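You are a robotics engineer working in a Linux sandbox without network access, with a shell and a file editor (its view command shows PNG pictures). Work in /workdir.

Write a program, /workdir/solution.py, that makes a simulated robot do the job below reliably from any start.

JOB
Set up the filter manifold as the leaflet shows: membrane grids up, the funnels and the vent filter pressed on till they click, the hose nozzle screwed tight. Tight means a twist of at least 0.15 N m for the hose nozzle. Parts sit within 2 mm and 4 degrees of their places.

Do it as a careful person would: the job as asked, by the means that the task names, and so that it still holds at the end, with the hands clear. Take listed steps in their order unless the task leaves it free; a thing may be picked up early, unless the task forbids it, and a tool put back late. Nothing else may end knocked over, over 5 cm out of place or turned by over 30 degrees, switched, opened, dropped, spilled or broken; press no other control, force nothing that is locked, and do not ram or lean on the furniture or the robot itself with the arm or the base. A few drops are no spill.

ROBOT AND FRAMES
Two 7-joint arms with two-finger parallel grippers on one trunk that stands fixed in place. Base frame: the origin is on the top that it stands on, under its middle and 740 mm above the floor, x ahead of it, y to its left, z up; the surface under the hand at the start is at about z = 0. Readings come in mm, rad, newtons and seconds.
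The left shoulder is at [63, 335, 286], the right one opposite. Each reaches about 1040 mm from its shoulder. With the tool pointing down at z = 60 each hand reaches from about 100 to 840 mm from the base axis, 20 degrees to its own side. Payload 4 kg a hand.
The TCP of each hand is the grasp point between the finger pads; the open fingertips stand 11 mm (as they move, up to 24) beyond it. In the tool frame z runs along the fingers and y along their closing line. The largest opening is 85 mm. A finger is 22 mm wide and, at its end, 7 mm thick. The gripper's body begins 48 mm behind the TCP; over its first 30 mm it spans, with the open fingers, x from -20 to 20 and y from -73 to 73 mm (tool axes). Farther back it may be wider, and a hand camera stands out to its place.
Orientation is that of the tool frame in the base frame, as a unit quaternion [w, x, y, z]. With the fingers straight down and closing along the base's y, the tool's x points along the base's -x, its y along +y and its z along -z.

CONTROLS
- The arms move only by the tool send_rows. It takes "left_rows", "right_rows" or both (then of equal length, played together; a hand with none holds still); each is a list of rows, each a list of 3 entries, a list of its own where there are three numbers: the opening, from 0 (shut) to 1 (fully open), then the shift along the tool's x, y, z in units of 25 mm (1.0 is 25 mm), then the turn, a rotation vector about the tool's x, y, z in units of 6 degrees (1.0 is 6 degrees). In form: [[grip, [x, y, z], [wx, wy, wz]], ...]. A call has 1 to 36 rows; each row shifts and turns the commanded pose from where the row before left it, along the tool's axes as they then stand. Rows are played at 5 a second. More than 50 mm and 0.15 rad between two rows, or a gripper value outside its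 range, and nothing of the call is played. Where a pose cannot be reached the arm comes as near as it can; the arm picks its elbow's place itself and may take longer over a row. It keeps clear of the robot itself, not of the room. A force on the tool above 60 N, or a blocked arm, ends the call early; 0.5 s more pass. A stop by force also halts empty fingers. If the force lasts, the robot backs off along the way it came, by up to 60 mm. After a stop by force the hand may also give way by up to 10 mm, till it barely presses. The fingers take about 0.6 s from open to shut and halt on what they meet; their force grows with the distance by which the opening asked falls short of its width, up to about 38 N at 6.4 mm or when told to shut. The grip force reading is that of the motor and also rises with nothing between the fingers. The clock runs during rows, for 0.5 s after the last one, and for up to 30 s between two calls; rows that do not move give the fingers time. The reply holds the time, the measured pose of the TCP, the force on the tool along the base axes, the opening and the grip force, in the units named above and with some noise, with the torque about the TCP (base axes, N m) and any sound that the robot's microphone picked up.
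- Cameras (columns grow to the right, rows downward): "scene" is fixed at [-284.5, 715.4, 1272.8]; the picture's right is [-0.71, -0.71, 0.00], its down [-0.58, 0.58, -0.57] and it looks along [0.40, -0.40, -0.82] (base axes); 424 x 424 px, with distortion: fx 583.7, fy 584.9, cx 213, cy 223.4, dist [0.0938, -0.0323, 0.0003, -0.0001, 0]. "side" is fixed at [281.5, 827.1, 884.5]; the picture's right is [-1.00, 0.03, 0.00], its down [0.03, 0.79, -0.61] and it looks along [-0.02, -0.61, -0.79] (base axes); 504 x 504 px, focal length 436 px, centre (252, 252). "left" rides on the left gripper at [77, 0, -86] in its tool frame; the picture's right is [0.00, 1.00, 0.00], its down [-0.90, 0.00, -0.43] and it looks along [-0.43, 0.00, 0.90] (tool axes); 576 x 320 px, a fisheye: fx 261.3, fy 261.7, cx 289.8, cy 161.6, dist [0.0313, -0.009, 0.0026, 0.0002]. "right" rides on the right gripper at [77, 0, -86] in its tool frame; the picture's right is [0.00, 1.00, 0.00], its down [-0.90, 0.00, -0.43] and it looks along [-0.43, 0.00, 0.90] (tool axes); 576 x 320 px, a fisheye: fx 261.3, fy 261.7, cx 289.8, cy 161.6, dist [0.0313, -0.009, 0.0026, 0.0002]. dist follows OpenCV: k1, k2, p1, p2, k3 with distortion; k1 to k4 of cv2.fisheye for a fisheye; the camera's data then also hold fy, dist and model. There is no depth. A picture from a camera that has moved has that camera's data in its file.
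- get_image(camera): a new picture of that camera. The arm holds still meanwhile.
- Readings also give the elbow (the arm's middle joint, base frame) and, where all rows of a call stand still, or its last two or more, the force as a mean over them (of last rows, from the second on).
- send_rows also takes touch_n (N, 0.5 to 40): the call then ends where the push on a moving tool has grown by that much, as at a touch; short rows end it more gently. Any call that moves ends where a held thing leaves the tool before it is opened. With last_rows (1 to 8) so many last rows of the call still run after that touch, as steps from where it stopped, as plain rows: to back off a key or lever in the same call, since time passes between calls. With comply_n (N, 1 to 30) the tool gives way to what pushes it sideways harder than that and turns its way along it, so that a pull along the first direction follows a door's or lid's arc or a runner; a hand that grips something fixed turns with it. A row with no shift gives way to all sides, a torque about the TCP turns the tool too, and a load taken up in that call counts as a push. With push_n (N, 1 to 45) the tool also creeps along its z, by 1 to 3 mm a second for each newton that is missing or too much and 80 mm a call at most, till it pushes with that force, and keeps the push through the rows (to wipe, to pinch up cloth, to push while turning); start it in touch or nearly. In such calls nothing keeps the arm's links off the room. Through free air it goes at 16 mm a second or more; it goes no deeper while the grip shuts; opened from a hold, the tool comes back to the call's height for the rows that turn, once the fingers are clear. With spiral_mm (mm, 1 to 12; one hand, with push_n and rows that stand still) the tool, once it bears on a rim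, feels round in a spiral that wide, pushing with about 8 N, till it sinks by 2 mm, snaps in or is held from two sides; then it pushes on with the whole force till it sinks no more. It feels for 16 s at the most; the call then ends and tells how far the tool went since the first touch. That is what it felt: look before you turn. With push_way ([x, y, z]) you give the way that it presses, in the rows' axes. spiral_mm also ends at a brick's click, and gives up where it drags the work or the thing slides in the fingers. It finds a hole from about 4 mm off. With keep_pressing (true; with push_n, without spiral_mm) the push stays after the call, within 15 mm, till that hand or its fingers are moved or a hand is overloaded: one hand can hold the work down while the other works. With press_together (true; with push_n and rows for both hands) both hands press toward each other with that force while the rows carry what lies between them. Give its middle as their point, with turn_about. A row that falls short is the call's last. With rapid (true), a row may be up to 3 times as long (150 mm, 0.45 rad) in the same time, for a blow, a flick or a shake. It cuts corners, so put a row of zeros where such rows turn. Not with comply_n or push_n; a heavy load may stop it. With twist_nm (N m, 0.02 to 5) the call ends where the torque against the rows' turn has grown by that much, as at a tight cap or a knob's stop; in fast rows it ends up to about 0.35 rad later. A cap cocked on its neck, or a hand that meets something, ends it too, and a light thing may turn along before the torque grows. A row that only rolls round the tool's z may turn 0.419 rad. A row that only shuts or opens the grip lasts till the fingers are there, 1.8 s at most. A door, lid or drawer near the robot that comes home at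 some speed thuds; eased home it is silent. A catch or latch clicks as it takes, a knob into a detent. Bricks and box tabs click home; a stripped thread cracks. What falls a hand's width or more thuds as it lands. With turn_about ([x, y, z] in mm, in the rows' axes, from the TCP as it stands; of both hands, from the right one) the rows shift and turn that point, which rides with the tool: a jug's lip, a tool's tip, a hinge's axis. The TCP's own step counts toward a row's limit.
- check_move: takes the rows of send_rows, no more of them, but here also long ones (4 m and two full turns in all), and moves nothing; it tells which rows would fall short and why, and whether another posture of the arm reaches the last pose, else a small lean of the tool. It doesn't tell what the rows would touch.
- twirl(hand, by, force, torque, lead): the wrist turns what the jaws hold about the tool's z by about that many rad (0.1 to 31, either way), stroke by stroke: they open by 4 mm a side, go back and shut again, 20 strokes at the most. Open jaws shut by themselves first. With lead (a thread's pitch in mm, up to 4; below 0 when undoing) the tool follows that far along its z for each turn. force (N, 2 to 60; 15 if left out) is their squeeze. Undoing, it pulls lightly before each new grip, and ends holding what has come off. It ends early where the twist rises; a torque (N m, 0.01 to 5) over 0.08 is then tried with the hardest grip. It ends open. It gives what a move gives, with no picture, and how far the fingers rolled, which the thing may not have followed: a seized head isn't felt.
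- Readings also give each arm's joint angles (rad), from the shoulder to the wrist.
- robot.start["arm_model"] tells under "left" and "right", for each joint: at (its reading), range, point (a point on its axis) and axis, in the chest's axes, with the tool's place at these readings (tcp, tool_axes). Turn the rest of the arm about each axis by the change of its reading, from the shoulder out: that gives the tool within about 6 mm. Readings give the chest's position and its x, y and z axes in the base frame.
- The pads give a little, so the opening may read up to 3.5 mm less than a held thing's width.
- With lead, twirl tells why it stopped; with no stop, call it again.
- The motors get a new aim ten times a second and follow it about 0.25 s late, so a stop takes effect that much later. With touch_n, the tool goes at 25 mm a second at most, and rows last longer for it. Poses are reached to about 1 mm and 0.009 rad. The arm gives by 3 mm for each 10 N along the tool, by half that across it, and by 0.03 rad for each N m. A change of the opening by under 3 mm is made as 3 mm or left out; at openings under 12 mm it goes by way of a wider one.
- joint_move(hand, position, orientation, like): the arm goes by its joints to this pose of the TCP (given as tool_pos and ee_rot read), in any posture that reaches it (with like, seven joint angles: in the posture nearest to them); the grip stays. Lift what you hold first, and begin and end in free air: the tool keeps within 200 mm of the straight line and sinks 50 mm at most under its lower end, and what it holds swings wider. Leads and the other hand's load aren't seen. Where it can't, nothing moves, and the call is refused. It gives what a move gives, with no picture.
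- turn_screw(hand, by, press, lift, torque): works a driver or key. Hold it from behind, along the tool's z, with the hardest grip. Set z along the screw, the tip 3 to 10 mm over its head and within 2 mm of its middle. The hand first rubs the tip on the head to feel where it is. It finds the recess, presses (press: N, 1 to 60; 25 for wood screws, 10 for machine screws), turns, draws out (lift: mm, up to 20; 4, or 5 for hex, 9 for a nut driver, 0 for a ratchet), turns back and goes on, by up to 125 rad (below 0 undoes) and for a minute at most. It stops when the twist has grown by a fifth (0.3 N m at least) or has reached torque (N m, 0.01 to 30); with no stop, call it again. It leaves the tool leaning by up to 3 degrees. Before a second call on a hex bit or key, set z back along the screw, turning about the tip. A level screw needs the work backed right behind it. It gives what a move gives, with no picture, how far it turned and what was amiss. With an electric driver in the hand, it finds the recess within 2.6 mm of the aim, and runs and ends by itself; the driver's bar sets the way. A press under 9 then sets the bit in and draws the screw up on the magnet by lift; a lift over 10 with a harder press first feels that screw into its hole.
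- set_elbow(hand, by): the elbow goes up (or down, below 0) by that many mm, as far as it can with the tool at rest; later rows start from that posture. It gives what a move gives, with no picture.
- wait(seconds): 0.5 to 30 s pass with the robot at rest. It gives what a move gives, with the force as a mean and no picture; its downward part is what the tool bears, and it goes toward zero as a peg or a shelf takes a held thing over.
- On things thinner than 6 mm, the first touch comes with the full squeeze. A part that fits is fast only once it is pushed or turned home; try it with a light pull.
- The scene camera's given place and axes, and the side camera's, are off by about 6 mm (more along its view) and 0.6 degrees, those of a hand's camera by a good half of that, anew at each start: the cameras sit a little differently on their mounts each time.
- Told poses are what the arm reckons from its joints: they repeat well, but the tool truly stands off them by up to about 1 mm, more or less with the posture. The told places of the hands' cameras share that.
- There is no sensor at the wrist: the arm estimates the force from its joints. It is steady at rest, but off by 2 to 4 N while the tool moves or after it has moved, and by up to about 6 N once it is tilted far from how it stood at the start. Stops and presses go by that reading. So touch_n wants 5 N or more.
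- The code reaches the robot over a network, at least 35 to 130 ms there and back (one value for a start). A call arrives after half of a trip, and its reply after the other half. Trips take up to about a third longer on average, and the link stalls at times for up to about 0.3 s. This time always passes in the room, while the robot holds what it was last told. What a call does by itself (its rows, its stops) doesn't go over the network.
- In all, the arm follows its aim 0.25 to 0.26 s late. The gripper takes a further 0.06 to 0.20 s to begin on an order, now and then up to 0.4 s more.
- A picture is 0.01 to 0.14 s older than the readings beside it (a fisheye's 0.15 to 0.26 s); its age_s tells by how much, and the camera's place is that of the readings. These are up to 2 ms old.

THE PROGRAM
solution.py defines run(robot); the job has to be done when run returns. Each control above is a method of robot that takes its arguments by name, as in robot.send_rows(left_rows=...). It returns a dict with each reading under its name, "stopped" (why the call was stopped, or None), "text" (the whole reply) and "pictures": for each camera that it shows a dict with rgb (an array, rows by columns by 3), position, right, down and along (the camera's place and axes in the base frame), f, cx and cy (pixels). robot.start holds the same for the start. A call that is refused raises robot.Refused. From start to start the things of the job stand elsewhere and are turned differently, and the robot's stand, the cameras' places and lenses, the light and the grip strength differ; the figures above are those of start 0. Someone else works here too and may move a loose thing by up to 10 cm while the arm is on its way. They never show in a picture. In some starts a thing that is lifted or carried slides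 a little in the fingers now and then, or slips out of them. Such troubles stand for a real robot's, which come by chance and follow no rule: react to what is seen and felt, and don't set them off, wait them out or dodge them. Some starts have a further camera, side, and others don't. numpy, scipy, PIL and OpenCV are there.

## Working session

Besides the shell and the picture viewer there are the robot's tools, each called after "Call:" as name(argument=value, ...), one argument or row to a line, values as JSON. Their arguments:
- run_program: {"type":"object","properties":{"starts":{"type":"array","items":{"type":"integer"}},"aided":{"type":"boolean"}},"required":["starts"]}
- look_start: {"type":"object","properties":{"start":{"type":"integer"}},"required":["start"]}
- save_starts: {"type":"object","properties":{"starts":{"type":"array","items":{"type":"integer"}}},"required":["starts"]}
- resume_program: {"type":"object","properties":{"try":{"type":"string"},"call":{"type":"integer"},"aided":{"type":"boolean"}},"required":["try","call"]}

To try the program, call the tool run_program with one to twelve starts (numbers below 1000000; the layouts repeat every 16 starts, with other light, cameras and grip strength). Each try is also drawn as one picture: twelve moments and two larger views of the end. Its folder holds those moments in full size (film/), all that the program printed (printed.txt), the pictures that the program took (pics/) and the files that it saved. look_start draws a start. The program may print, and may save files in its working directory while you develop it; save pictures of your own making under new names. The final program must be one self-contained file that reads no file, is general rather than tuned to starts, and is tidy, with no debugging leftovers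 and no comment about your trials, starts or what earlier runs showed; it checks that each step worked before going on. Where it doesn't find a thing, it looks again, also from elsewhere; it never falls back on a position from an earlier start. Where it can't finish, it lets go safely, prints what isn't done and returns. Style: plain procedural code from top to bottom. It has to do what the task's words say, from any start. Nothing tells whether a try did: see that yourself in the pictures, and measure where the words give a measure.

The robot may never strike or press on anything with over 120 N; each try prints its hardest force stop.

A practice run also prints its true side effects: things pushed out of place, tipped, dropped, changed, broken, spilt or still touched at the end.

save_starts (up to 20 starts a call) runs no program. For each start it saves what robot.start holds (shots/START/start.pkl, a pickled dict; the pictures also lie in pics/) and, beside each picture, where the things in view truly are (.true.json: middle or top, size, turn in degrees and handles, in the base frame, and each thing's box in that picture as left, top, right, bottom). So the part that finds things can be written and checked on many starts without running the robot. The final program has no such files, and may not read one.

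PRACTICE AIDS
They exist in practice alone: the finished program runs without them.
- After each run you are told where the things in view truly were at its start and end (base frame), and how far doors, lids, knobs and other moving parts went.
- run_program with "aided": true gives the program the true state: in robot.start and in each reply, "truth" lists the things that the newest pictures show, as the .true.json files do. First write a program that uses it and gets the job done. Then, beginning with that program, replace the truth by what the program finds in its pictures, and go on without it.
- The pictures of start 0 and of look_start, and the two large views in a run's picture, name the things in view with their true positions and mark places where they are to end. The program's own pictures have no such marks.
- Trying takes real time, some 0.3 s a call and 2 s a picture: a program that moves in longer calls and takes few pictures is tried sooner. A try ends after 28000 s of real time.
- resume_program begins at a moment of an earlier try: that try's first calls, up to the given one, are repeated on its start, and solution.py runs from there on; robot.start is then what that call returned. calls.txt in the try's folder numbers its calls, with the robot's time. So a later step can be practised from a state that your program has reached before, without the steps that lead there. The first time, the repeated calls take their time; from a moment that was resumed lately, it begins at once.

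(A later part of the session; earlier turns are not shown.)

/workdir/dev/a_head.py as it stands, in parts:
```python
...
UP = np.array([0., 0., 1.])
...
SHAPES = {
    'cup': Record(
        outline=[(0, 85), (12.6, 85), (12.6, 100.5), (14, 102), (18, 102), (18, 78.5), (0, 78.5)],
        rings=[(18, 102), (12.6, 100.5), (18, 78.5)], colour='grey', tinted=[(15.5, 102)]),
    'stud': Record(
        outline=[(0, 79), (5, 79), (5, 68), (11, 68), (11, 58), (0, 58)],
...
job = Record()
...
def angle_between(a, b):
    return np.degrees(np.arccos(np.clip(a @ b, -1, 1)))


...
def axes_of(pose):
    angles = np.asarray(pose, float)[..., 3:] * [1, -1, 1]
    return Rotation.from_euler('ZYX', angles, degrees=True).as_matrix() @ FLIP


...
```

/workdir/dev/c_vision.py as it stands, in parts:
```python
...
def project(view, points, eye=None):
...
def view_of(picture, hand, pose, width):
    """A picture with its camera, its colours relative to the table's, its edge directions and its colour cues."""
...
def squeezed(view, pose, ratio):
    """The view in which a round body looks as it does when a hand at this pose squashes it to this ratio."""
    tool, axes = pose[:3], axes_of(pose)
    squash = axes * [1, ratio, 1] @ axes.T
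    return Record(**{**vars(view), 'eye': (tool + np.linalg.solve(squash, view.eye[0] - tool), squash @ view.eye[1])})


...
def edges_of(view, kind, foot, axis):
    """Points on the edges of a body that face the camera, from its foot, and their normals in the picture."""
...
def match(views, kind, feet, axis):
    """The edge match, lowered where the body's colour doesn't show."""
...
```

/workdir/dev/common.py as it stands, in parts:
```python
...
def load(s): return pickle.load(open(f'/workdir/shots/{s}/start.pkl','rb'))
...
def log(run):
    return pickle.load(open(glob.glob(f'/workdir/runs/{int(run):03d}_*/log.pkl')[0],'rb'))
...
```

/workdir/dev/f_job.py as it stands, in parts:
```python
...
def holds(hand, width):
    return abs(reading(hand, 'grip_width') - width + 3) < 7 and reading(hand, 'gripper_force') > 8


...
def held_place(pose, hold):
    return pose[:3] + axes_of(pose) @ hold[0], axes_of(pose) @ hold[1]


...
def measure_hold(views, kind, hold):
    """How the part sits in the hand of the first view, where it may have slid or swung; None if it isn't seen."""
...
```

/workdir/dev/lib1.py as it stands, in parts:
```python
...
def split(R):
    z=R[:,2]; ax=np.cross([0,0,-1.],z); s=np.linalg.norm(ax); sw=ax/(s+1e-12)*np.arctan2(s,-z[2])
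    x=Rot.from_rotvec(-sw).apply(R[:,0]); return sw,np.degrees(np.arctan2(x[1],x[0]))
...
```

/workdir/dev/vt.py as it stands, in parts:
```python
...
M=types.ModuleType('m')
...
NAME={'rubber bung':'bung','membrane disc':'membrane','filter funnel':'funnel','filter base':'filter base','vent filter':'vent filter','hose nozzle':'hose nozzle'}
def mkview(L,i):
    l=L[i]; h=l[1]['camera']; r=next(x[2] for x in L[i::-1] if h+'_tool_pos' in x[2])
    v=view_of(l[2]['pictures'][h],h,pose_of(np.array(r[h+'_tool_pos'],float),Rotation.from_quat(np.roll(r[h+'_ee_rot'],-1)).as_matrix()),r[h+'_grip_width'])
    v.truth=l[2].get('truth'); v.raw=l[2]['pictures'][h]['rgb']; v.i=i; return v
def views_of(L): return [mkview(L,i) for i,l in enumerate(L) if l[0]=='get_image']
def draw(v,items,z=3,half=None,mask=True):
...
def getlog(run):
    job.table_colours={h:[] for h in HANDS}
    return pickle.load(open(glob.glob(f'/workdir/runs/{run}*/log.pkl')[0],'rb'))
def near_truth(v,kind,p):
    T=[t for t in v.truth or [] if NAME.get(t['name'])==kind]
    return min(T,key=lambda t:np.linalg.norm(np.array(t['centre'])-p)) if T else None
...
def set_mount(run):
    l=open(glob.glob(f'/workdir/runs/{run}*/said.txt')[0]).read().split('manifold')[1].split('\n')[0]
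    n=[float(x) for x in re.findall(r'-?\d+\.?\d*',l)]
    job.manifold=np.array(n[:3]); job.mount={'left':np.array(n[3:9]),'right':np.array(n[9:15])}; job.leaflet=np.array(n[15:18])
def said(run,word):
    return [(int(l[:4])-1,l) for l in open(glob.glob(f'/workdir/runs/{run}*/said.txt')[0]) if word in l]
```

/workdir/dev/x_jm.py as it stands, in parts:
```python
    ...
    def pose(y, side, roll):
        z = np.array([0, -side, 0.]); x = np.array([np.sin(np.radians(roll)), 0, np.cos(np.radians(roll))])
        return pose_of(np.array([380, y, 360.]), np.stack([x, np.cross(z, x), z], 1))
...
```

```bash
cd /workdir/dev && export OMP_NUM_THREADS=1 OPENBLAS_NUM_THREADS=1 && cat > t54.py <<'E'
from vt import *
tiles=[]
for run,calls in (('048_start73',[245,249,324,400]),('048_start76',[251,417,420,546])):
    L=getlog(run); set_mount(run); V={v.i:v for v in views_of(L)}
    row=[]
    for c in calls:
        i=min(V,key=lambda k:abs(k-(c-1))); v=V[i]
        t=near_truth(v,'vent filter',v.pose[:3])
        print(run,i,v.pose,t['centre'],t['tilt'],{k:t[k] for k in t if k not in('centre','tilt','name')})
        uv=project(v,np.array(t['centre'],float)); z=3
        im=cv2.resize(v.raw,None,fx=z,fy=z,interpolation=cv2.INTER_CUBIC); c0=np.rint(uv*z).astype(int); h=170
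        im=np.pad(im,((h,h),(h,h),(0,0))); row.append(im[c0[1]:c0[1]+2*h,c0[0]:c0[0]+2*h])
    tiles.append(np.hstack(row))
cv2.imwrite('/tmp/v1.png',np.vstack(tiles)[...,::-1])
E
python3 t54.py
```

```text
048_start73 244 [200.9   -1.3  161.5   75.03  15.7   -0.32] [202.0, 4.0, 144.0] 1 {'size': [38.0, 38.0, 45.0], 'yaw': -82.0, 'foot_top_z': [121.0, 167.0]}
048_start73 248 [217.5   -4.5  160.   105.27  29.74  -0.19] [215.0, 5.0, 144.0] 14 {'size': [38.0, 38.0, 45.0], 'yaw': -51.0, 'foot_top_z': [117.0, 172.0]}
048_start73 323 [195.4    6.9  159.5   60.41  -0.12  -0.2 ] [196.0, 7.0, 142.0] 179 {'size': [38.0, 38.0, 45.0], 'yaw': -109.0, 'foot_top_z': [119.0, 165.0]}
048_start73 399 [196.3    6.   159.6   60.1   -0.73  -0.11] [196.0, 6.0, 141.0] 1 {'size': [38.0, 38.0, 45.0], 'yaw': -174.0, 'foot_top_z': [118.0, 164.0]}
048_start76 250 [215.5  -61.7  162.2   75.08   7.98   0.23] [217.0, -59.0, 145.0] 2 {'size': [38.0, 38.0, 45.0], 'yaw': -108.0, 'foot_top_z': [121.0, 168.0]}
048_start76 416 [210.8  -56.3  158.7   60.26  -0.06  -0.1 ] [211.0, -57.0, 140.0] 2 {'size': [38.0, 38.0, 45.0], 'yaw': -74.0, 'foot_top_z': [117.0, 163.0]}
048_start76 419 [238.2  -60.9  165.1  119.9   22.22   0.06] [236.0, -56.0, 148.0] 24 {'size': [38.0, 38.0, 45.0], 'yaw': -12.0, 'foot_top_z': [116.0, 179.0]}
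048_start76 545 [214.6  -59.9  159.9   74.88   1.79   0.07] [215.0, -59.0, 144.0] 179 {'size': [38.0, 38.0, 45.0], 'yaw': 61.0, 'foot_top_z': [121.0, 167.0]}
```

View /tmp/v1.png

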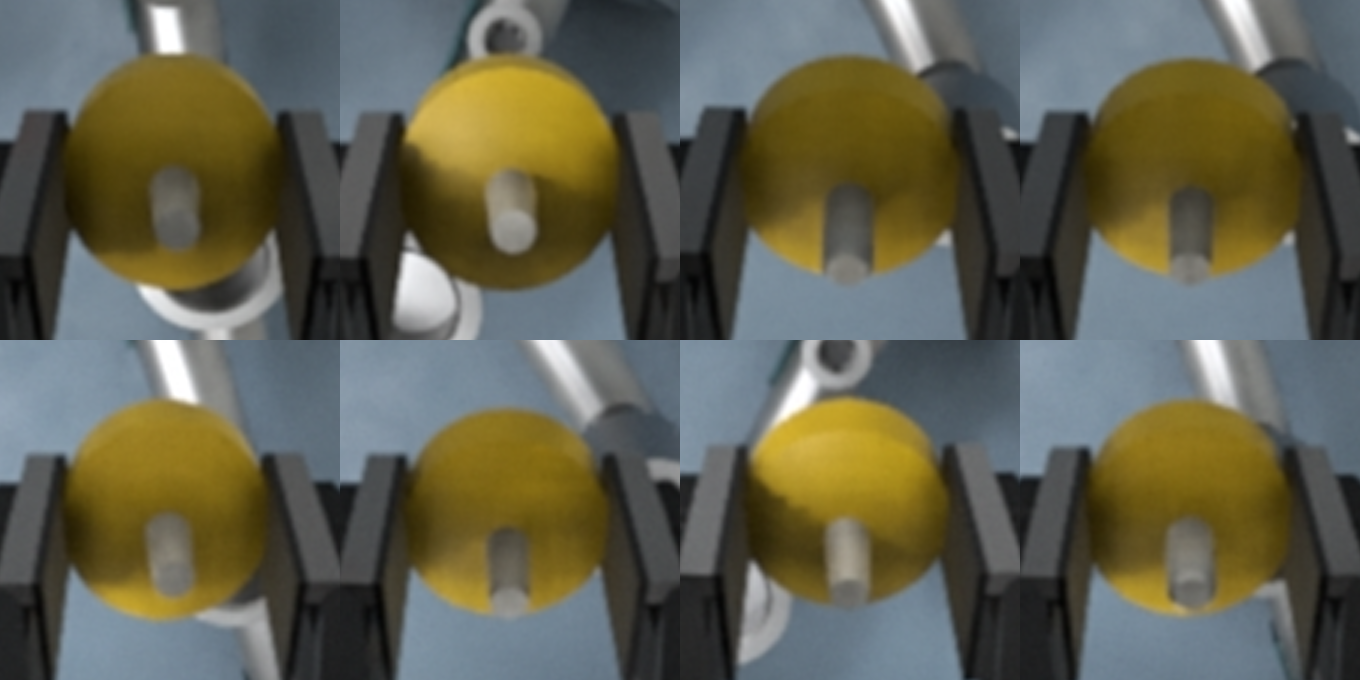

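```bash
cd /workdir/dev && export OMP_NUM_THREADS=1 OPENBLAS_NUM_THREADS=1 && ls -d ../runs/*/ | wc -l; ls ../runs/*/log.pkl | wc -l; du -sh ../runs; cat > t55.py <<'E'
# collects in-hand views with truth into /tmp/holds.pkl
from vt import *
out=[]
for path in sorted(glob.glob('/workdir/runs/*/log.pkl')):
    run=path.split('/')[3]
    if run<'020': continue
    try:
        txt=open(path.replace('log.pkl','said.txt')).read()
        if 'manifold [' not in txt: continue
        L=getlog(run); set_mount(run)
    except Exception as e: print(run,'skip',e); continue
    idx=[i for i,l in enumerate(L) if l[0]=='get_image']
    n=0
    for i in idx:
        l=L[i]
        held=any(w.startswith('line_up') for w in l[3])
        if i<60 or held:
            v=mkview(L,i)
        if held and v.truth:
            T=[t for t in v.truth if t['name'] in NAME and np.linalg.norm(np.array(t['centre'])-v.pose[:3])<45]
            if T:
                t=min(T,key=lambda t:np.linalg.norm(np.array(t['centre'])-v.pose[:3]))
                out.append(dict(run=run,i=i,kind=NAME[t['name']],t=t,pic=l[2]['pictures'][v.hand],hand=v.hand,pose=v.pose,width=v.width,mount=job.mount[v.hand].copy(),colours=list(job.table_colours[v.hand])));n+=1
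    print(run,n,end='; ',flush=True)
pickle.dump(out,open('/tmp/holds.pkl','wb'))
import collections; print(collections.Counter(o['kind'] for o in out))
E
python3 t55.py | tail -c 1500
```

```text
101
92
4.5G	../runs
020_start55 2; 020_start56 8; 024_start53 14; 024_start57 16; 024_start58 14; 024_start59 14; 025_start60 14; 025_start61 15; 025_start62 14; 025_start63 8; 026_start64 1; 027_start62 1; 043_start62 17; 043_start63 11; 043_start65 23; 043_start66 0; 045_start63 12; 046_start66 1; 047_start67 14; 047_start68 14; 047_start69 14; 047_start70 14; 048_start71 14; 048_start72 14; 048_start73 21; 048_start74 17; 048_start75 14; 048_start76 23; 048_start77 16; 048_start78 14; 048_start79 14; 048_start80 14; 048_start81 14; 048_start82 14; Counter({'bung': 89, 'filter base': 86, 'membrane': 85, 'funnel': 75, 'vent filter': 61, 'hose nozzle': 34})
```

```bash
cd /workdir/dev && export OMP_NUM_THREADS=1 OPENBLAS_NUM_THREADS=1 && cat > t56.py <<'E'
from vt import *
import sys
kind=sys.argv[1]; variants=sys.argv[2:]
D=[o for o in pickle.load(open('/tmp/holds.pkl','rb')) if o['kind']==kind]
M.say=lambda *a:None; M.held_error=lambda *a:''
R0=list(SHAPES[kind].rings)
VAR={'0':R0,'a':R0+[(3.3,29)],'b':R0+[(3.3,29),(3.3,15),(3.3,0)],'c':R0+[(3.3,29),(3.3,29),(3.3,45)],'d':R0+[(3.3,28.2)],'e':R0+[(3.3,27.5)]}
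H=max(z for r,z in SHAPES[kind].outline)
V=[]
for o in D:
    job.table_colours={o['hand']:list(o['colours'])}; job.mount={o['hand']:o['mount']}
    V.append(view_of(o['pic'],o['hand'],o['pose'],o['width']))
for name in variants:
    SHAPES[kind].rings=VAR[name]; res=[]
    for o,v in zip(D,V):
        tilt=min(o['t']['tilt'],180-o['t']['tilt']); A=axes_of(v.pose); c=np.array(o['t']['centre'],float)
        if tilt>3: continue
        row=[]
        for sw in (0,15,-15,24):
            ax=Rotation.from_rotvec(sw*A[:,1],degrees=True).apply(UP)
            hold=((c-H/2*ax-v.pose[:3])@A,ax@A)
            h=measure_hold([v],kind,hold)
            row.append(angle_between(A@h[1],UP) if h else 99)
        res.append(row)
        if max(row)>6: print('   ',name,o['run'],o['i'],tilt,v.pose[4].round(),np.round(row))
    res=np.array(res); print(name,len(res),'bad',(res>6).sum(0),'median',np.median(res,0),'p90',np.percentile(res,90,axis=0))
E
(python3 t56.py "vent filter" 0 a d > /tmp/o1.txt &  python3 t56.py "vent filter" b c e > /tmp/o2.txt; wait); cat /tmp/o1.txt /tmp/o2.txt
```

```text
    0 020_start56 147 3 -16.0 [ 9.  1. 30.  2.]
    0 024_start57 264 3 16.0 [13. 13. 13. 13.]
    0 024_start57 271 1 16.0 [ 0. 13. 15. 12.]
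    0 025_start62 346 1 8.0 [ 0.  0. 17.  1.]
    0 025_start62 352 1 6.0 [19. 19. 20.  2.]
    0 025_start63 176 1 16.0 [ 0. 15.  1.  0.]
    0 043_start62 175 1 8.0 [ 0. 18. 18.  0.]
    0 043_start65 251 3 0.0 [24. 22. 24.  1.]
    0 043_start65 452 1 1.0 [22. 22. 22.  1.]
    0 043_start65 458 1 0.0 [ 0. 22. 22.  0.]
    0 048_start73 244 1 16.0 [13. 12. 15. 12.]
    0 048_start73 251 1 16.0 [ 0.  1. 14. 13.]
    0 048_start73 399 1 -1.0 [ 0.  1. 22.  1.]
    0 048_start76 250 2 8.0 [16. 16. 16. 14.]
    0 048_start76 256 1 8.0 [16. 16. 16. 14.]
    0 048_start76 416 2 -0.0 [21. 21. 20.  1.]
    0 048_start76 545 1 2.0 [21. 21. 21.  3.]
0 49 bad [10 13 16  6] median [0.89 1.29 1.45 1.26] p90 [16.84 19.43 21.35 12.42]
    a 020_start56 147 3 -16.0 [ 5.  1. 99.  2.]
    a 043_start65 251 3 0.0 [24. 23. 25.  1.]
    a 048_start76 545 1 2.0 [ 4. 21. 21.  3.]
a 49 bad [1 2 3 0] median [0.82 1.01 1.15 1.2 ] p90 [2.75 2.1  2.61 2.14]
    d 020_start56 147 3 -16.0 [ 5.  4. 99.  2.]
    d 043_start65 251 3 0.0 [24. 22. 25.  1.]
    d 048_start76 545 1 2.0 [ 0. 21. 21.  4.]
d 49 bad [1 2 3 0] median [0.59 1.12 1.17 1.18] p90 [2.01 4.08 3.15 2.52]
    b 043_start65 251 3 0.0 [25. 22. 25.  1.]
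    b 048_start76 545 1 2.0 [ 4. 21. 21.  4.]
b 49 bad [1 2 2 0] median [0.8  1.24 1.2  1.2 ] p90 [2.38 2.41 2.54 2.35]
    c 043_start65 251 3 0.0 [24. 23. 27.  1.]
c 49 bad [1 1 1 0] median [0.95 1.22 1.31 1.2 ] p90 [3.02 2.45 3.16 2.16]
    e 043_start65 251 3 0.0 [ 0.  1. 25.  1.]
    e 048_start76 250 2 8.0 [ 1.  2. 16.  1.]
    e 048_start76 545 1 2.0 [ 0. 21. 21.  1.]
e 49 bad [0 1 3 0] median [0.55 1.   1.14 1.17] p90 [2.01 2.07 2.64 2.09]
```

```bash
cd /workdir/dev && export OMP_NUM_THREADS=1 OPENBLAS_NUM_THREADS=1 && cat > t57.py <<'E'
from vt import *
kind='vent filter'
D=[o for o in pickle.load(open('/tmp/holds.pkl','rb')) if o['kind']==kind]
M.say=lambda *a:None; M.held_error=lambda *a:''
z=27.5
SHAPES[kind].outline=[(0, 45), (3.3, 45), (3.3, z), (19, 27), (19, 17), (3.3, 16.5), (3.3, 0), (0, 0)]
SHAPES[kind].rings=[(19, 27), (19, 17), (3.3, 45),(3.3,z)]
pick=[('043_start65',251),('048_start76',545),('020_start56',147),('048_start73',244)]
rows=[[],[],[]]
for run,i in pick:
    o=next(o for o in D if o['run']==run and o['i']==i)
    job.table_colours={o['hand']:list(o['colours'])}; job.mount={o['hand']:o['mount']}
    v=view_of(o['pic'],o['hand'],o['pose'],o['width']); v.raw=o['pic']['rgb']
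    A=axes_of(v.pose); c=np.array(o['t']['centre'],float)
    for r,sw in enumerate((None,0,-15)):
        ax=Rotation.from_rotvec((sw or 0)*A[:,1],degrees=True).apply(UP)
        h=measure_hold([v],kind,((c-22.5*ax-v.pose[:3])@A,ax@A))
        f,a=held_place(v.pose,h) if h else (c-22.5*UP,UP)
        s=squeezed(v,v.pose,min((v.width+.3)/38,1))
        zz=4; im=np.ascontiguousarray(cv2.resize(v.raw,None,fx=zz,fy=zz,interpolation=cv2.INTER_CUBIC))
        if sw is not None:
            p,n=edges_of(s,kind,f,a)
            for q in (project(s,f+p)+.5)*zz-.5: cv2.circle(im,tuple(int(x) for x in np.rint(q)),1,(255,0,255),-1)
        c0=np.rint(project(v,c)*zz).astype(int); hh=175
        im=np.pad(im,((hh,hh),(hh,hh),(0,0))); rows[r].append(im[c0[1]:c0[1]+2*hh,c0[0]:c0[0]+2*hh])
        print(run,i,sw,o['t']['tilt'],round(angle_between(a,UP)),f+22.5*a-c)
cv2.imwrite('/tmp/v1.png',np.vstack([np.hstack(r) for r in rows])[...,::-1])
E
python3 t57.py
```

```text
043_start65 251 None 177 24 [ 4.31  6.72 13.02]
043_start65 251 0 177 24 [ 4.31  6.72 13.02]
043_start65 251 -15 177 25 [ 4.43  6.95 13.38]
048_start76 545 None 179 0 [-0.31 -0.53  0.04]
048_start76 545 0 179 0 [-0.31 -0.53  0.04]
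048_start76 545 -15 179 21 [-0.9  -0.49 -2.46]
020_start56 147 None 3 0 [0. 0. 0.]
020_start56 147 0 3 0 [0. 0. 0.]
020_start56 147 -15 3 0 [0. 0. 0.]
048_start73 244 None 1 1 [ 0.33 -0.59 -0.27]
048_start73 244 0 1 1 [ 0.33 -0.59 -0.27]
048_start73 244 -15 1 3 [ 0.1  -0.6  -0.55]
```

View /tmp/v1.png

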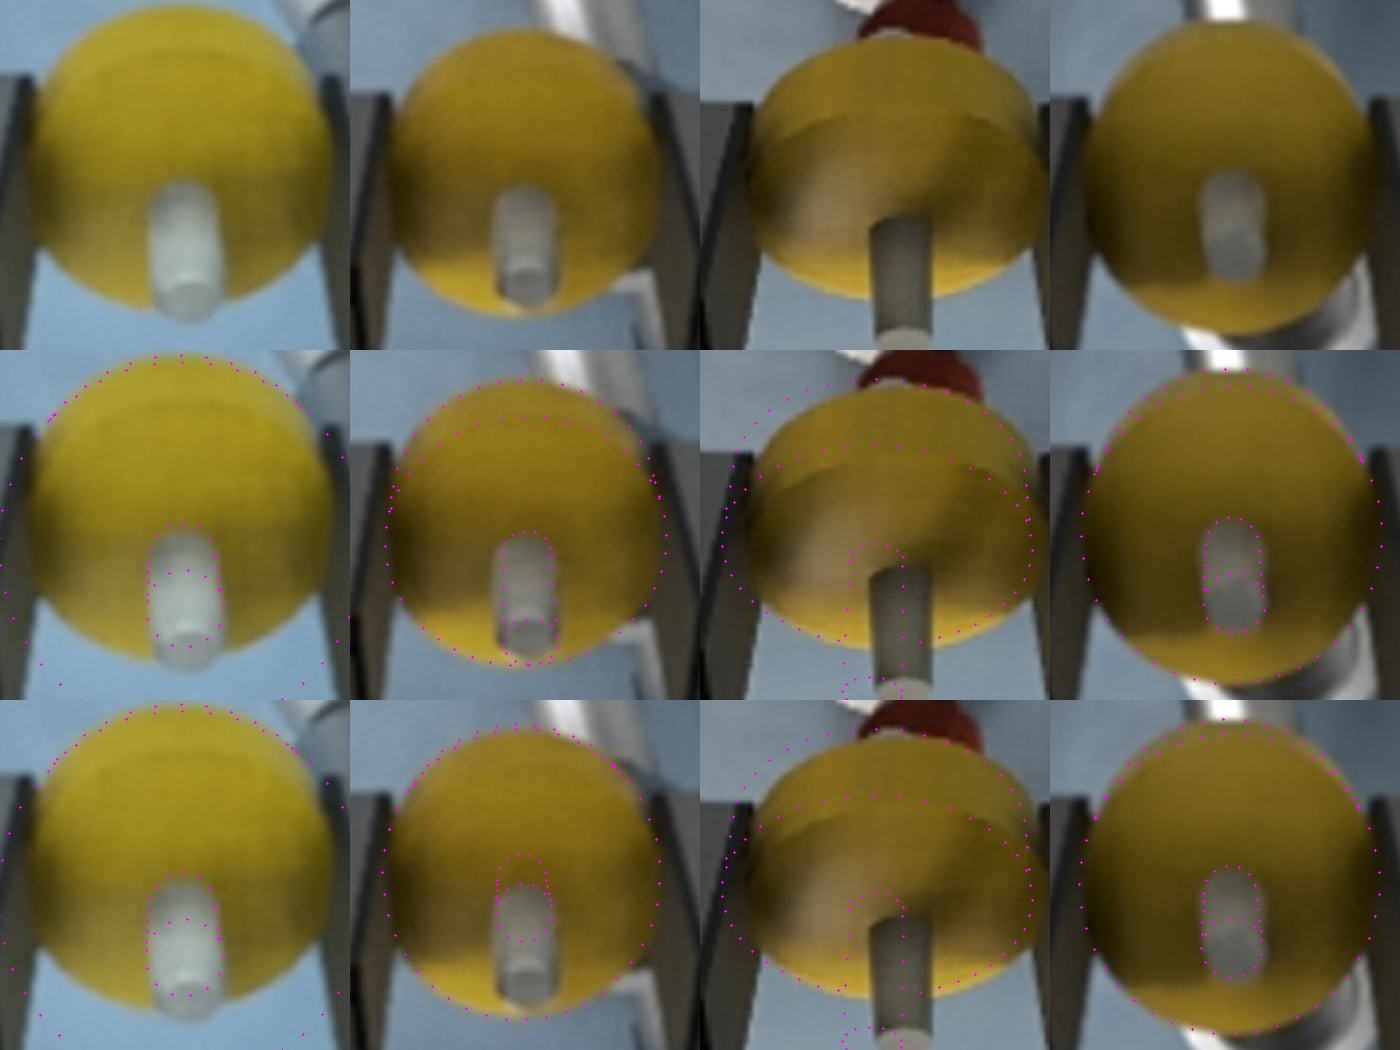

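```bash
cd /workdir/dev && export OMP_NUM_THREADS=1 OPENBLAS_NUM_THREADS=1 && python3 - <<'E'
s=open('t56.py').read()
s=s.replace("H=max(","""VAR.update(f=R0+[(3.3,27.5)],g=R0+[(3.3,27.5),(3.3,44.5),(3.5,27.2)],h=R0+[(3.3,27.5),(3.3,44.5),(3.5,27.2),(3.7,16.5),(2.8,0)],i=R0+[(3.4,27.2),(3.4,44.5),(3.6,27.2)])
if kind=='vent filter': SHAPES[kind].outline=[(0, 45), (3.3, 45), (3.3, 27.2), (19, 27), (19, 17), (3.7, 16.8), (3.7, 0), (0, 0)]
D=[o for o in D if o['run']>'024']
H=max(""",1)
open('t56.py','w').write(s)
E
( (python3 t56.py "vent filter" f g h i; python3 t56.py "hose nozzle" 0; python3 t56.py bung 0) > /tmp/o1.txt &  (python3 t56.py "filter base" 0; python3 t56.py membrane 0; python3 t56.py funnel 0) > /tmp/o2.txt; wait); cat /tmp/o1.txt /tmp/o2.txt
```

```text
Still running in the background as job /tmp/bash_jobs.1000/b556545b0137 (pid 9632).
```

```bash
cat /tmp/bash_jobs.1000/b556545b0137/stdout /tmp/bash_jobs.1000/b556545b0137/stderr | cut -c1-200
```

```text
    f 043_start63 176 1 -48.0 [9. 9. 9. 9.]
    f 043_start65 251 3 0.0 [24. 22. 24.  1.]
    f 045_start63 176 1 -48.0 [9. 9. 9. 9.]
    f 048_start76 545 1 2.0 [21. 21. 21.  3.]
f 47 bad [4 4 4 2] median [0.67 0.92 0.9  1.13] p90 [2.55 2.16 2.36 2.36]
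    g 043_start63 176 1 -48.0 [6. 7. 9. 7.]
    g 043_start65 251 3 0.0 [25. 23. 25.  2.]
    g 045_start63 176 1 -48.0 [6. 7. 9. 7.]
    g 048_start76 545 1 2.0 [ 3. 22.  3.  4.]
g 47 bad [3 4 3 2] median [0.55 1.02 0.98 1.05] p90 [2.08 2.14 2.26 2.02]
    h 043_start63 176 1 -48.0 [10.  7.  9.  7.]
    h 043_start65 251 3 0.0 [25. 23. 25.  2.]
    h 045_start63 176 1 -48.0 [10.  7.  9.  7.]
    h 048_start76 545 1 2.0 [ 1. 22.  3.  4.]
h 47 bad [3 4 3 2] median [0.47 0.96 0.87 0.95] p90 [1.68 2.12 2.42 1.87]
    i 043_start63 176 1 -48.0 [6. 8. 9. 7.]
    i 043_start65 251 3 0.0 [24. 22. 25.  2.]
    i 045_start63 176 1 -48.0 [6. 8. 9. 7.]
    i 048_start73 244 1 16.0 [ 1.  2.  2. 10.]
i 47 bad [3 3 3 3] median [0.56 1.02 1.04 1.27] p90 [1.74 2.53 2.01 2.14]
    0 024_start57 91 0 -32.0 [0. 9. 9. 9.]
    0 025_start60 129 2 -32.0 [ 0. 11. 12. 12.]
    0 048_start73 70 0 -32.0 [0. 9. 7. 9.]
0 32 bad [0 3 3 3] median [0.27 0.51 0.51 0.61] p90 [0.51 1.36 0.97 1.31]
0 85 bad [0 0 0 0] median [0.66 1.2  1.07 1.18] p90 [1.56 1.72 1.76 1.83]
0 82 bad [0 0 0 0] median [0.6  0.96 1.07 1.04] p90 [1.45 2.   2.14 2.39]
    0 024_start53 424 1 -0.0 [ 0. 12. 14.  1.]
    0 024_start53 466 0 -0.0 [ 2.  2. 18.  2.]
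    0 024_start58 506 1 0.0 [ 0. 11. 12.  1.]
    0 024_start59 510 1 0.0 [ 1.  1. 11.  1.]
    0 025_start60 522 0 0.0 [ 1. 21. 14.  3.]
    0 025_start60 633 3 -1.0 [ 0. 11. 12.  1.]
    0 025_start61 424 1 0.0 [ 1. 12. 14.  9.]
    0 025_start62 689 0 0.0 [ 0. 12. 12.  2.]
    0 043_start62 530 0 0.0 [ 0.  1. 27.  1.]
    0 043_start65 822 1 -0.0 [ 0. 12. 12.  1.]
    0 047_start69 414 1 0.0 [ 0. 18. 45.  0.]
    0 047_start69 456 1 0.0 [24. 22. 24.  2.]
    0 048_start71 419 1 -0.0 [ 0. 11.  0.  0.]
    0 048_start71 441 2 0.0 [ 0.  2. 18.  2.]
    0 048_start74 535 1 0.0 [27. 18. 27.  1.]
    0 048_start76 837 1 -8.0 [ 0. 15. 12.  2.]
    0 048_start78 436 1 -0.0 [ 0. 21. 24.  1.]
    0 048_start80 452 1 0.0 [ 9. 18. 21.  0.]
    0 048_start82 445 2 -0.0 [ 0. 14.  2.  2.]
    0 048_start82 463 1 -0.0 [ 0. 18. 18.  1.]
0 81 bad [ 3 16 18  1] median [0.31 1.51 1.58 0.8 ] p90 [ 1.66 14.43 17.55  2.15]
0 75 bad [0 0 0 0] median [0.43 0.43 0.45 0.45] p90 [0.92 1.   1.73 2.13]
```

```bash
cd /workdir/dev && cat > /tmp/q2.py <<'E'
import glob,re
n=0
for f in sorted(glob.glob('/workdir/runs/*/said.txt')):
    kind=''
    for l in open(f):
        m=re.match(r'\s*\d+ (hose nozzle|vent filter|bung|filter base|membrane|funnel) -?\d+',l)
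        if m: kind=m.group(1)
        m=re.search(r'hold \[(.*?)\] \[(.*?)\] (\S+) (\S+) (\S+) err \[(.*?)\] tilt (\d+) (\d+)',l)
        if m:
            n+=1
            d=[float(x) for x in m.group(2).split()]; est,tr=int(m.group(7)),int(m.group(8)); tr=min(tr,180-tr); est=min(est,180-est)
            if sum(x*x for x in d)**.5>6: print(f.split('/')[3],l[:4],kind,'swing',round(sum(x*x for x in d)**.5),'prior',m.group(3),'alt',m.group(4),'est',est,'true',tr,'OK' if abs(est-tr)<5 else 'FALSE')
print(n)
E
python3 /tmp/q2.py; sed -n '/ membrane 100/,/ funnel -100/p' ../runs/048_start74/said.txt | cut -c1-180;  sed -n '/ bung 100/,/ filter base -100/p' ../runs/048_start74/said.txt | cut -c1-180
```

```text
016_start42  437 membrane swing 27 prior 0.63 alt 0.77 est 27 true 10 FALSE
016_start42  529 filter base swing 7 prior 0.52 alt 0.59 est 7 true 8 OK
016_start42  680 filter base swing 10 prior 0.49 alt 0.59 est 10 true 10 OK
016_start42  832 membrane swing 30 prior 0.61 alt 0.80 est 30 true 10 FALSE
016_start42  835 membrane swing 15 prior 0.40 alt 0.82 est 15 true 20 FALSE
016_start42  838 membrane swing 18 prior 0.70 alt 0.77 est 18 true 35 FALSE
016_start43  495 membrane swing 23 prior 0.48 alt 0.88 est 24 true 10 FALSE
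016_start44  803 membrane swing 21 prior 0.64 alt 0.68 est 21 true 5 FALSE
016_start44  806 membrane swing 24 prior 0.48 alt 0.70 est 25 true 26 OK
016_start44  927 filter base swing 15 prior 0.53 alt 0.64 est 15 true 10 FALSE
016_start44 1039 membrane swing 22 prior 0.65 alt 0.68 est 22 true 1 FALSE
016_start44 1042 membrane swing 12 prior 0.32 alt 0.51 est 12 true 23 FALSE
016_start44 1045 membrane swing 20 prior 0.28 alt 0.74 est 19 true 0 FALSE
016_start45  551 membrane swing 11 prior 0.60 alt 0.80 est 11 true 8 OK
016_start45  594 membrane swing 11 prior 0.59 alt 0.87 est 11 true 9 OK
017_start48  219 vent filter swing 17 prior 0.68 alt 0.79 est 17 true 3 FALSE
017_start51  205 vent filter swing 19 prior 0.61 alt 0.64 est 19 true 4 FALSE
024_start57  265 vent filter swing 14 prior 0.75 alt 0.84 est 14 true 3 FALSE
024_start57  269 vent filter swing 13 prior 0.83 alt 0.88 est 13 true 14 OK
025_start62  347 vent filter swing 18 prior 0.38 alt 0.75 est 18 true 1 FALSE
025_start62  350 vent filter swing 19 prior 0.80 alt 0.82 est 19 true 18 OK
043_start62  473 membrane swing 20 prior 0.21 alt 0.56 est 20 true 7 FALSE
043_start65  252 vent filter swing 24 prior 0.64 alt 0.67 est 24 true 3 FALSE
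043_start65  453 vent filter swing 22 prior 0.61 alt 0.66 est 21 true 1 FALSE
043_start65  456 vent filter swing 22 prior 0.68 alt 0.72 est 21 true 22 OK
048_start73  245 vent filter swing 14 prior 0.78 alt 0.80 est 14 true 1 FALSE
048_start73  249 vent filter swing 13 prior 0.82 alt 0.91 est 14 true 14 OK
048_start73  252 vent filter swing 13 prior 0.79 alt 0.79 est 13 true 1 FALSE
048_start73  255 vent filter swing 13 prior 0.79 alt 0.89 est 13 true 13 OK
048_start73  400 vent filter swing 21 prior 0.65 alt 0.68 est 22 true 1 FALSE
048_start73  403 vent filter swing 21 prior 0.61 alt 0.76 est 22 true 23 OK
048_start74  564 membrane swing 18 prior 0.27 alt 0.77 est 18 true 8 FALSE
048_start74  567 membrane swing 9 prior 0.54 alt 0.75 est 9 true 11 OK
048_start76  251 vent filter swing 14 prior 0.79 alt 0.81 est 14 true 2 FALSE
048_start76  254 vent filter swing 15 prior 0.85 alt 0.87 est 15 true 15 OK
048_start76  257 vent filter swing 16 prior 0.74 alt 0.79 est 16 true 1 FALSE
048_start76  261 vent filter swing 16 prior 0.85 alt 0.88 est 16 true 16 OK
048_start76  417 vent filter swing 22 prior 0.59 alt 0.71 est 22 true 2 FALSE
048_start76  546 vent filter swing 21 prior 0.68 alt 0.74 est 21 true 1 FALSE
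048_start77  350 bung swing 20 prior 0.09 alt 0.70 est 20 true 23 OK
792
 525 membrane 100 direct right 0.00 [354.0 -292.0 45.6 0.00 0.00 -0.00] 0.00 t 943.0
 528   sight membrane [355.0 -292.4 22.0] [1.0 -0.38 -0.04] 0.96 err [0.00 -0.40 -0.00] tilt 0 0
 528   grid 18.6
 532   shut 39.5 43.9 [0.00 -0.10 0.70]
 533   carry 150
 536   hold [-0.20 0.07 0.02] [-0.14 -0.09 0.00] 0.78 0.65 39.5 err [-0.10 -1.4 -1.1] tilt 0 1
 536   support filter base [-0.72 -1.1 -0.05] 0.85
 540   lowered [0.17 0.17 -1.2 0.12 -0.21 0.03] [0.20 -1.2 1.4] True False
 543   seat [-1.1 -0.10 -2.4] 0.48 0.86 err [0.20 -1.5 -2.4] tilt 0 0
 549   seat [-0.83 0.06 -1.9] 0.40 0.87 err [0.50 -1.3 -1.9] tilt 0 0
 549   examine membrane [214.3 103.6 134.0] [213.5 102.8 130.7] [0.04 0.14 0.99] 0.87 err [0.60 -1.8 -0.30] tilt 8 0
 549   grid 48.9
 549 membrane 100 direct left 0.00 [214.4 106.0 154.1 -106.1 8.2 -0.00] 0.00 t 981.2
 554   sight membrane [214.4 105.8 130.7] [0.89 3.0 0.00] 0.73 err [1.5 1.2 -0.30] tilt 8 0
 554   grid 40.0
 560   shut 39.2 43.8 [-2.3 1.5 8.9]
 561   carry 100
 564   hold [2.1 -0.03 4.5] [17.5 -0.10 2.7] 0.27 0.77 39.2 err [0.10 0.20 -2.4] tilt 18 8
 564   carry 100
 567   hold [-4.2 -0.16 2.4] [8.4 -0.02 3.4] 0.54 0.75 39.2 err [1.6 1.2 -5.9] tilt 9 11
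 567   carry 100
 570   hold [-0.03 0.04 -0.00] [-0.03 0.01 -0.01] 0.80 0.78 39.2 err [0.50 0.70 -5.3] tilt 0 20
 570   support filter base [0.33 0.36 0.02] 0.99
 578   lowered [0.32 0.10 -2.0 0.06 0.18 0.05] [0.60 0.00 3.9] True False
 582   seat [-0.14 0.11 -0.09] 1.8 0.99 err [0.50 0.20 -0.10] tilt 2 0
 582   grid 55.4
 582 funnel -100 direct right 0.00 [348.0 -166.0 62.0 0.00 0.00 -0.00] 0.00 t 1037.8
 345 bung 100 direct right 24.0 [198.0 326.5 43.2 105.0 24.0 -0.00] 2.5 t 616.4
 348   straighten [22 -12 80 103 12 79 -15] 49
 352   straightened [-10 -18 36 120 11 75 -19]
 356   sight bung [195.6 332.0 -0.03] [-0.38 -2.0 -0.03] 0.84 err [0.60 -1.0 -0.00] tilt 0 0
 364   shut 25.2 43.7 [-0.40 -2.4 1.5]
 365   carry 150
 367   PUT DOWN [325.0 0.00 0.00] True 0.93
 376   lowered [-0.30 0.85 4.0 -0.40 -0.08 -0.04] [0.10 1.2 0.10] True False
 385   examine bung [325.0 0.00 20.0] [326.5 -4.8 -1.3] [0.00 0.02 1.00] 0.89 err [-0.40 -1.6 -1.3] tilt 1 0
 385 bung 100 direct left 0.00 [326.6 -4.6 40.7 0.00 0.00 -0.00] 0.00 t 692.4
 390   sight bung [328.1 -2.9 0.02] [1.5 1.7 0.02] 0.90 err [1.1 0.10 0.00] tilt 0 0
 395   shut 26.0 43.6 [1.9 0.90 2.7]
 396   carry 125
 399   hold [-2.6 -0.91 0.55] [-0.17 0.15 -0.00] 0.43 0.75 26.0 err [0.80 0.80 -0.40] tilt 0 1
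 399   support cup [-0.20 -0.18 -0.01] 0.78
 402   lowered [0.60 -0.25 0.08 0.00 0.03 0.13] [-0.80 1.4 1.6] True False
 405   seat [0.04 -0.20 -0.12] 1.0 0.98 err [0.60 0.40 -0.10] tilt 1 0
 405 filter base -100 direct left 0.00 [354.0 392.0 53.9 -60.0 0.00 -0.00] 0.00 t 738.9
```

```bash
cd /workdir/dev && cat > /tmp/q3.py <<'E'
import glob,re,collections,numpy as np
R=collections.defaultdict(list)
for f in sorted(glob.glob('/workdir/runs/*/said.txt')):
    if f.split('/')[3]<'024': continue
    kind=''
    for l in open(f):
        m=re.match(r'\s*\d+ (hose nozzle|vent filter|bung|filter base|membrane|funnel) -?\d+',l)
        if m: kind=m.group(1)
        m=re.search(r'seat \[(.*?)\] (\S+) (\S+) err \[(.*?)\] tilt (\d+) (\d+)',l)
        if m:
            d=[float(x) for x in m.group(1).split()]; e=[float(x) for x in m.group(4).split()]
            R[kind].append((d[2],d[2]-e[2],float(m.group(2)),int(m.group(6)),float(m.group(3))))
            if abs(d[2])>1.45 or float(m.group(2))>2.9 or float(m.group(3))<0.65 or abs(d[2]-e[2])>1.2 or int(m.group(6))>2: print(f.split('/')[3],kind,l.strip()[:110])
for k,v in R.items():
    v=np.array(v); g=v[(np.abs(v[:,1])<1.2)&(v[:,3]<4)]
    print(k,len(v),len(g),'dz mean %.2f sd %.2f min %.1f max %.1f'%(g[:,0].mean(),g[:,0].std(),g[:,0].min(),g[:,0].max()),'tilt p50 %.1f max %.1f'%(np.median(g[:,2]),g[:,2].max()),'share min',g[:,4].min())
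E
python3 /tmp/q3.py
```

```text
024_start53 bung 310   seat [-1.2 1.2 -1.9] 1.4 0.90 err [-0.70 -0.50 -1.9] tilt 1 0
025_start60 bung 232   seat [-3.7 -3.6 0.13] 0.21 0.31 err [-13.2 -113.9 -15.9] tilt 0 0
025_start60 bung 238   seat [3.8 1.8 -0.68] 1.0 0.25 err [-10.4 -8.9 -16.7] tilt 1 0
047_start67 bung 331   seat [1.3 0.77 1.7] 1.8 0.99 err [1.7 0.80 1.6] tilt 2 0
047_start69 bung 324   seat [-0.69 0.26 -1.5] 0.98 0.87 err [1.2 -0.30 -1.5] tilt 1 0
048_start71 bung 281   seat [-0.52 0.83 -2.1] 1.1 0.99 err [0.20 -1.1 -2.1] tilt 1 0
048_start71 bung 308   seat [-0.64 1.1 -2.2] 1.3 1.00 err [-0.10 -0.00 -2.2] tilt 1 0
048_start71 bung 338   seat [-0.40 -0.89 -1.6] 0.72 0.86 err [-0.30 -1.5 -1.6] tilt 1 0
048_start74 membrane 495   seat [-0.76 0.62 -1.9] 0.37 0.80 err [-0.80 -1.4 -1.9] tilt 0 0
048_start74 membrane 543   seat [-1.1 -0.10 -2.4] 0.48 0.86 err [0.20 -1.5 -2.4] tilt 0 0
048_start74 membrane 549   seat [-0.83 0.06 -1.9] 0.40 0.87 err [0.50 -1.3 -1.9] tilt 0 0
048_start75 bung 284   seat [0.99 0.62 1.5] 0.32 0.99 err [0.40 0.20 1.4] tilt 0 0
048_start81 bung 303   seat [1.1 0.41 1.5] 0.91 0.99 err [1.4 0.70 1.5] tilt 1 0
048_start81 membrane 483   seat [-0.34 0.25 0.45] 3.0 0.78 err [0.10 0.40 0.40] tilt 3 0
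048_start82 bung 339   seat [-0.51 -0.32 -1.6] 0.76 0.87 err [-0.60 0.40 -1.6] tilt 1 0
bung 91 89 dz mean -0.28 sd 0.90 min -2.2 max 1.7 tilt p50 0.9 max 2.0 share min 0.71
filter base 84 84 dz mean -0.45 sd 0.40 min -1.3 max 0.6 tilt p50 0.7 max 2.2 share min 0.79
membrane 86 86 dz mean -0.28 sd 0.66 min -2.4 max 1.1 tilt p50 0.7 max 3.0 share min 0.7
funnel 1 1 dz mean -0.42 sd 0.00 min -0.4 max -0.4 tilt p50 0.7 max 0.7 share min 0.86
```

```bash
cd /workdir/dev && cat > /tmp/q4.py <<'E'
import glob,re,collections,numpy as np
R=collections.defaultdict(list); P=collections.defaultdict(list)
for f in sorted(glob.glob('/workdir/runs/*/said.txt')):
    if f.split('/')[3]<'016': continue
    kind=''
    for l in open(f):
        m=re.match(r'\s*\d+ (hose nozzle|vent filter|bung|filter base|membrane|funnel) -?\d+ (\w+)',l)
        if m: kind=m.group(1); how=m.group(2)
        m=re.search(r' shut (\S+) (\S+)',l)
        if m and how=='direct': R[kind].append((float(m.group(1)),float(m.group(2))))
        m=re.search(r'pressed (\d+) (\S+) (\w+)',l)
        if m and m.group(3)=='True': P[kind].append((int(m.group(1)),float(m.group(2))))
for k,v in R.items():
    v=np.array(v); print(k,len(v),'width',np.percentile(v[:,0],[0,2,10,50,90,100]).round(1),'force',np.percentile(v[:,1],[0,10,50,90,100]).round(1))
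v=np.array(R['bung']); 
for lo in range(28,50,2):
    g=v[(v[:,1]>=lo)&(v[:,1]<lo+2)]
    if len(g): print(lo,len(g),np.percentile(g[:,0],[0,50,100]))
for k,v in P.items(): v=np.array(v); print(k,'press steps',np.percentile(v[:,0],[0,50,90,100]),'push',np.percentile(v[:,1],[0,50,90,100]))
E
python3 /tmp/q4.py; grep -n "holds(" f_job.py e_plan.py | cut -c1-150; grep -h "screwed" ../runs/04[78]*/said.txt | cut -c6-; sed -n '/ hose nozzle -165/,/screwed/p' ../runs/048_start80/said.txt | cut -c1-170
```

```text
hose nozzle 55 width [27.2 27.3 27.5 27.6 28.1 28.2] force [25.7 27.1 34.6 43.4 44.9]
vent filter 44 width [25.2 25.9 34.8 35.5 36.  36.4] force [25.5 26.9 35.7 42.6 44.9]
bung 132 width [ 0.   0.  25.2 26.8 28.2 28.8] force [19.9 26.  33.  43.5 45.2]
filter base 122 width [39.2 46.8 47.2 47.6 48.1 48.8] force [25.3 26.6 35.3 43.5 45.1]
membrane 125 width [ 0.   0.  39.1 39.6 40.  40.1] force [ 0.1 26.8 33.4 42.7 45. ]
funnel 87 width [54.2 54.3 54.6 55.8 56.4 56.5] force [25.3 26.6 33.  43.7 45. ]
 1 width [27.7 27.7 27.7 27.7 27.7 27.7] force [43.8 43.8 43.8 43.8 43.8]
28 16 [26.6 28.  28.5]
30 10 [26.3 27.5 27.9]
32 17 [ 0.  26.9 27.6]
34 9 [25.9 26.2 27.3]
36 6 [26.  26.9 27.3]
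38 17 [25.2 26.4 26.9]
40 13 [25.2 26.3 26.5]
42 9 [24.8 25.2 26. ]
44 7 [24.9 26.  26. ]
vent filter press steps [0. 3. 5. 6.] push [-4.1   8.65 10.77 14.  ]
funnel press steps [ 3.  7. 10. 12.] push [12.5  18.3  20.86 23.3 ]
f_job.py:253:def holds(hand, width):
f_job.py:302:        if holds(hand, plan.width) and not nudge(hand, HOVER * UP, 8, touch_n=15):
f_job.py:337:    stopped = all(travel(hand, shifted(goal, HOVER * UP)) and holds(hand, plan.width) for _ in range(2))
f_job.py:434:    if holds(taker, plan.width):
f_job.py:442:    taken = swing_to(plan.hand, plan.meeting[0]) and holds(plan.hand, plan.width) and take_over(plan)
f_job.py:449:    return taken and holds(plan.hand, plan.width)
f_job.py:490:        if not holds(hand, plan.width):
f_job.py:520:        if on_rim and plan.part.kind != 'membrane' and holds(hand, plan.width) and not job.clicked:
f_job.py:523:        if job.clicked or -gap_to(hand, goal)[2] < allowed and holds(hand, plan.width):
e_plan.py:273:def drawing_holds(part):
e_plan.py:297:    for width, poses, poor in drawing_holds(part):
  screwed 010000000000010001000000000123
  screwed 000000000000000000000000123
  screwed 000000000000000010000000123
  screwed 001001200000010000100000123
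  screwed 001000000000000000100010123
  screwed 001000000000000000001000123
  screwed 120000101010000000000000123
  screwed 100001000000001000100000123
  screwed 001001000000001000001010123
  screwed 000001200000000000000100123
  screwed 000000000000001001000100123
  screwed 000000000100000000000000123
  screwed 001010000000000100120001201010120120123
  screwed 100012012000000000012340120120123
  screwed 000000000000000000000000123
  screwed 00000000000000000000000000123
  59 hose nozzle -165 direct right 0.00 [352.0 -100.0 26.4 60.0 0.00 -0.00] 0.00 t 120.7
  65   sight hose nozzle [351.1 -100.1 0.04] [-0.88 -0.11 0.04] 0.80 err [-0.90 -0.10 0.00] tilt 0 0
  72   shut 28.1 26.2 [-1.1 0.40 -0.10]
  73   carry 125
  77   hold [0.47 -0.39 -0.08] [-0.63 -0.03 0.00] 0.84 0.81 28.1 err [-0.60 0.10 -0.10] tilt 1 0
  77   support stud [-0.94 1.4 0.01] 0.98
  85   lowered [-0.25 -0.24 0.81 -0.05 0.09 0.03] [1.5 -1.0 2.8] True False
 279   screwed 100012012000000000012340120120123
```

```bash
cd /workdir/dev && cat > /tmp/q5.py <<'E'
import pickle,numpy as np,sys,glob
for run in ('048_start79','048_start80','048_start82','048_start74'):
    L=pickle.load(open(f'/workdir/runs/{run}/log.pkl','rb'))
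    idx=[i for i,l in enumerate(L) if any(w.startswith('screw_home') for w in l[3])]
    h='left' if 'left_rows' in L[idx[0]][1] else 'right'
    st=[i for i in idx if 'twist_nm' in L[i][1]]
    print(run,h,'grip',L[st[0]][2][h+'_gripper_force'],'lean',np.round(L[st[0]][2][h+'_ee_rot'],2))
    print('  after slow part :',' '.join('%.2f%s'%(L[i][2][h+'_moment'][2]-L[i-1][2][h+'_moment'][2],'*' if L[i][2]['stopped'] else '') for i in st[14:]))
    print('  end of stroke - opened:',' '.join('%.2f'%(L[i+1][2][h+'_moment'][2]-L[i+2][2][h+'_moment'][2]) for i in st[14:]))
    print('  sounds',set(s for l in L for s in ('crack','thud','snap','click') if s in l[2].get('text','')))
E
python3 /tmp/q5.py
```

```text
048_start79 right grip 33.6 lean [0.   0.57 0.82 0.  ]
  after slow part : -0.18 0.10* 0.11 0.09 0.24* 0.16* -0.03 0.03 0.07 0.13* -0.05* -0.10 0.01* 0.17 -0.36* -0.08 -0.20* 0.01* 0.09 -0.10* 0.13* 0.12 -0.05* -0.32* 0.00*
  end of stroke - opened: 0.05 0.15 -0.02 -0.02 -0.02 -0.13 0.10 0.07 -0.01 0.17 0.03 0.05 0.13 0.10 0.17 0.22 0.28 0.25 0.22 0.18 0.15 0.07 0.10 0.12 0.07
  sounds {'snap'}
048_start80 right grip 25.2 lean [ 0.    0.63  0.78 -0.  ]
  after slow part : 0.05 0.08 -0.22 -0.13 -0.05 0.25* 0.22* 0.21* 0.06* -0.19 -0.14* 0.10* 0.10 -0.35* -0.46* -0.04 -0.16* -0.19* -0.02*
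  end of stroke - opened: -0.18 -0.29 -0.09 -0.03 0.08 -0.03 0.02 0.07 -0.03 0.24 0.18 0.19 0.27 0.17 0.18 0.22 0.32 0.23 0.20
  sounds {'snap', 'thud'}
048_start82 right grip 29.7 lean [0.   0.57 0.82 0.  ]
  after slow part : 0.03 0.10 -0.04 0.10 -0.01 0.02 -0.04 -0.08 0.11 0.04 0.09 -0.07 -0.11* -0.16* -0.08*
  end of stroke - opened: 0.07 0.00 0.02 0.04 0.04 0.00 0.03 0.04 0.03 0.01 0.11 0.30 0.26 0.34 0.18
  sounds {'snap'}
048_start74 left grip 43.4 lean [-0.    0.84 -0.54 -0.  ]
  after slow part : 0.19* 0.10 0.01 -0.11 0.11* -0.07 0.11 0.12 -0.11 0.01 -0.17* -0.16* -0.08*
  end of stroke - opened: -0.06 -0.11 -0.19 0.03 -0.10 0.05 0.02 0.11 -0.09 0.26 0.38 0.42 0.27
  sounds {'snap'}
```

```bash
cd /workdir/dev && cat x_screw.py | head -50; grep -l "twirl(" ../runs/*/solution.py | head -20; grep -h "twirl" ../runs/*/calls.txt | cut -c1-260 | head -12; grep -h "SCREWED" ../runs/*/said.txt | head
```

```text
def _run(robot):
    vars(job).update(robot=robot, reply=robot.start, busy='right', clicked=False, opening={'left':85,'right':0}, mount={hand: np.zeros(6) for hand in HANDS})
    hand='right'; start=tool_pose(hand)
    stroke=start-np.linspace(0,STROKE,8)[:,None]*[0,0,0,1,0,0]
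    def M():
        return reading(hand,'moment')[2]
    for i in range(30):
        m0=M(); st=move(hand,stroke); m1=M(); g=gap_to(hand,stroke[-1])[3]; f=reading(hand,'force'); gf=reading(hand,'gripper_force')
        set_opening(hand,37); m2=M()
        tr=[(t['foot_top_z'][0],t['yaw']) for t in robot.get_image(camera=hand)['truth'] if 'nozzle' in t['name']] if i%3==0 or i>19 else ''
        say(i,m0,m1,m2,'d',m1-m2,'gap',g,f,gf,st,tr,[l for l in job.reply['text'].split('\n') if 'heard' in l])
        move(hand,stroke[::-1]); settle(hand,stroke[0]); set_opening(hand,0)
    for t in (.3,.6,1,2):
        job.reply=robot.twirl(hand=hand,by=1.5,force=60,torque=t,lead=2); say(t,job.reply['stopped'],[l for l in job.reply['text'].split('\n') if not l.startswith(('left','right','chest'))])
    nudge(hand,60*UP)
../runs/005_start8/solution.py
../runs/006_start8/solution.py
../runs/012_start32/solution.py
32 51.4 s twirl
34 69.9 s twirl
36 88.0 s twirl
38 106.3 s twirl
40 124.5 s twirl
32 51.4 s twirl
34 69.9 s twirl
36 88.0 s twirl
38 106.3 s twirl
40 124.5 s twirl
43 168.4 s twirl
45 180.1 s twirl
```

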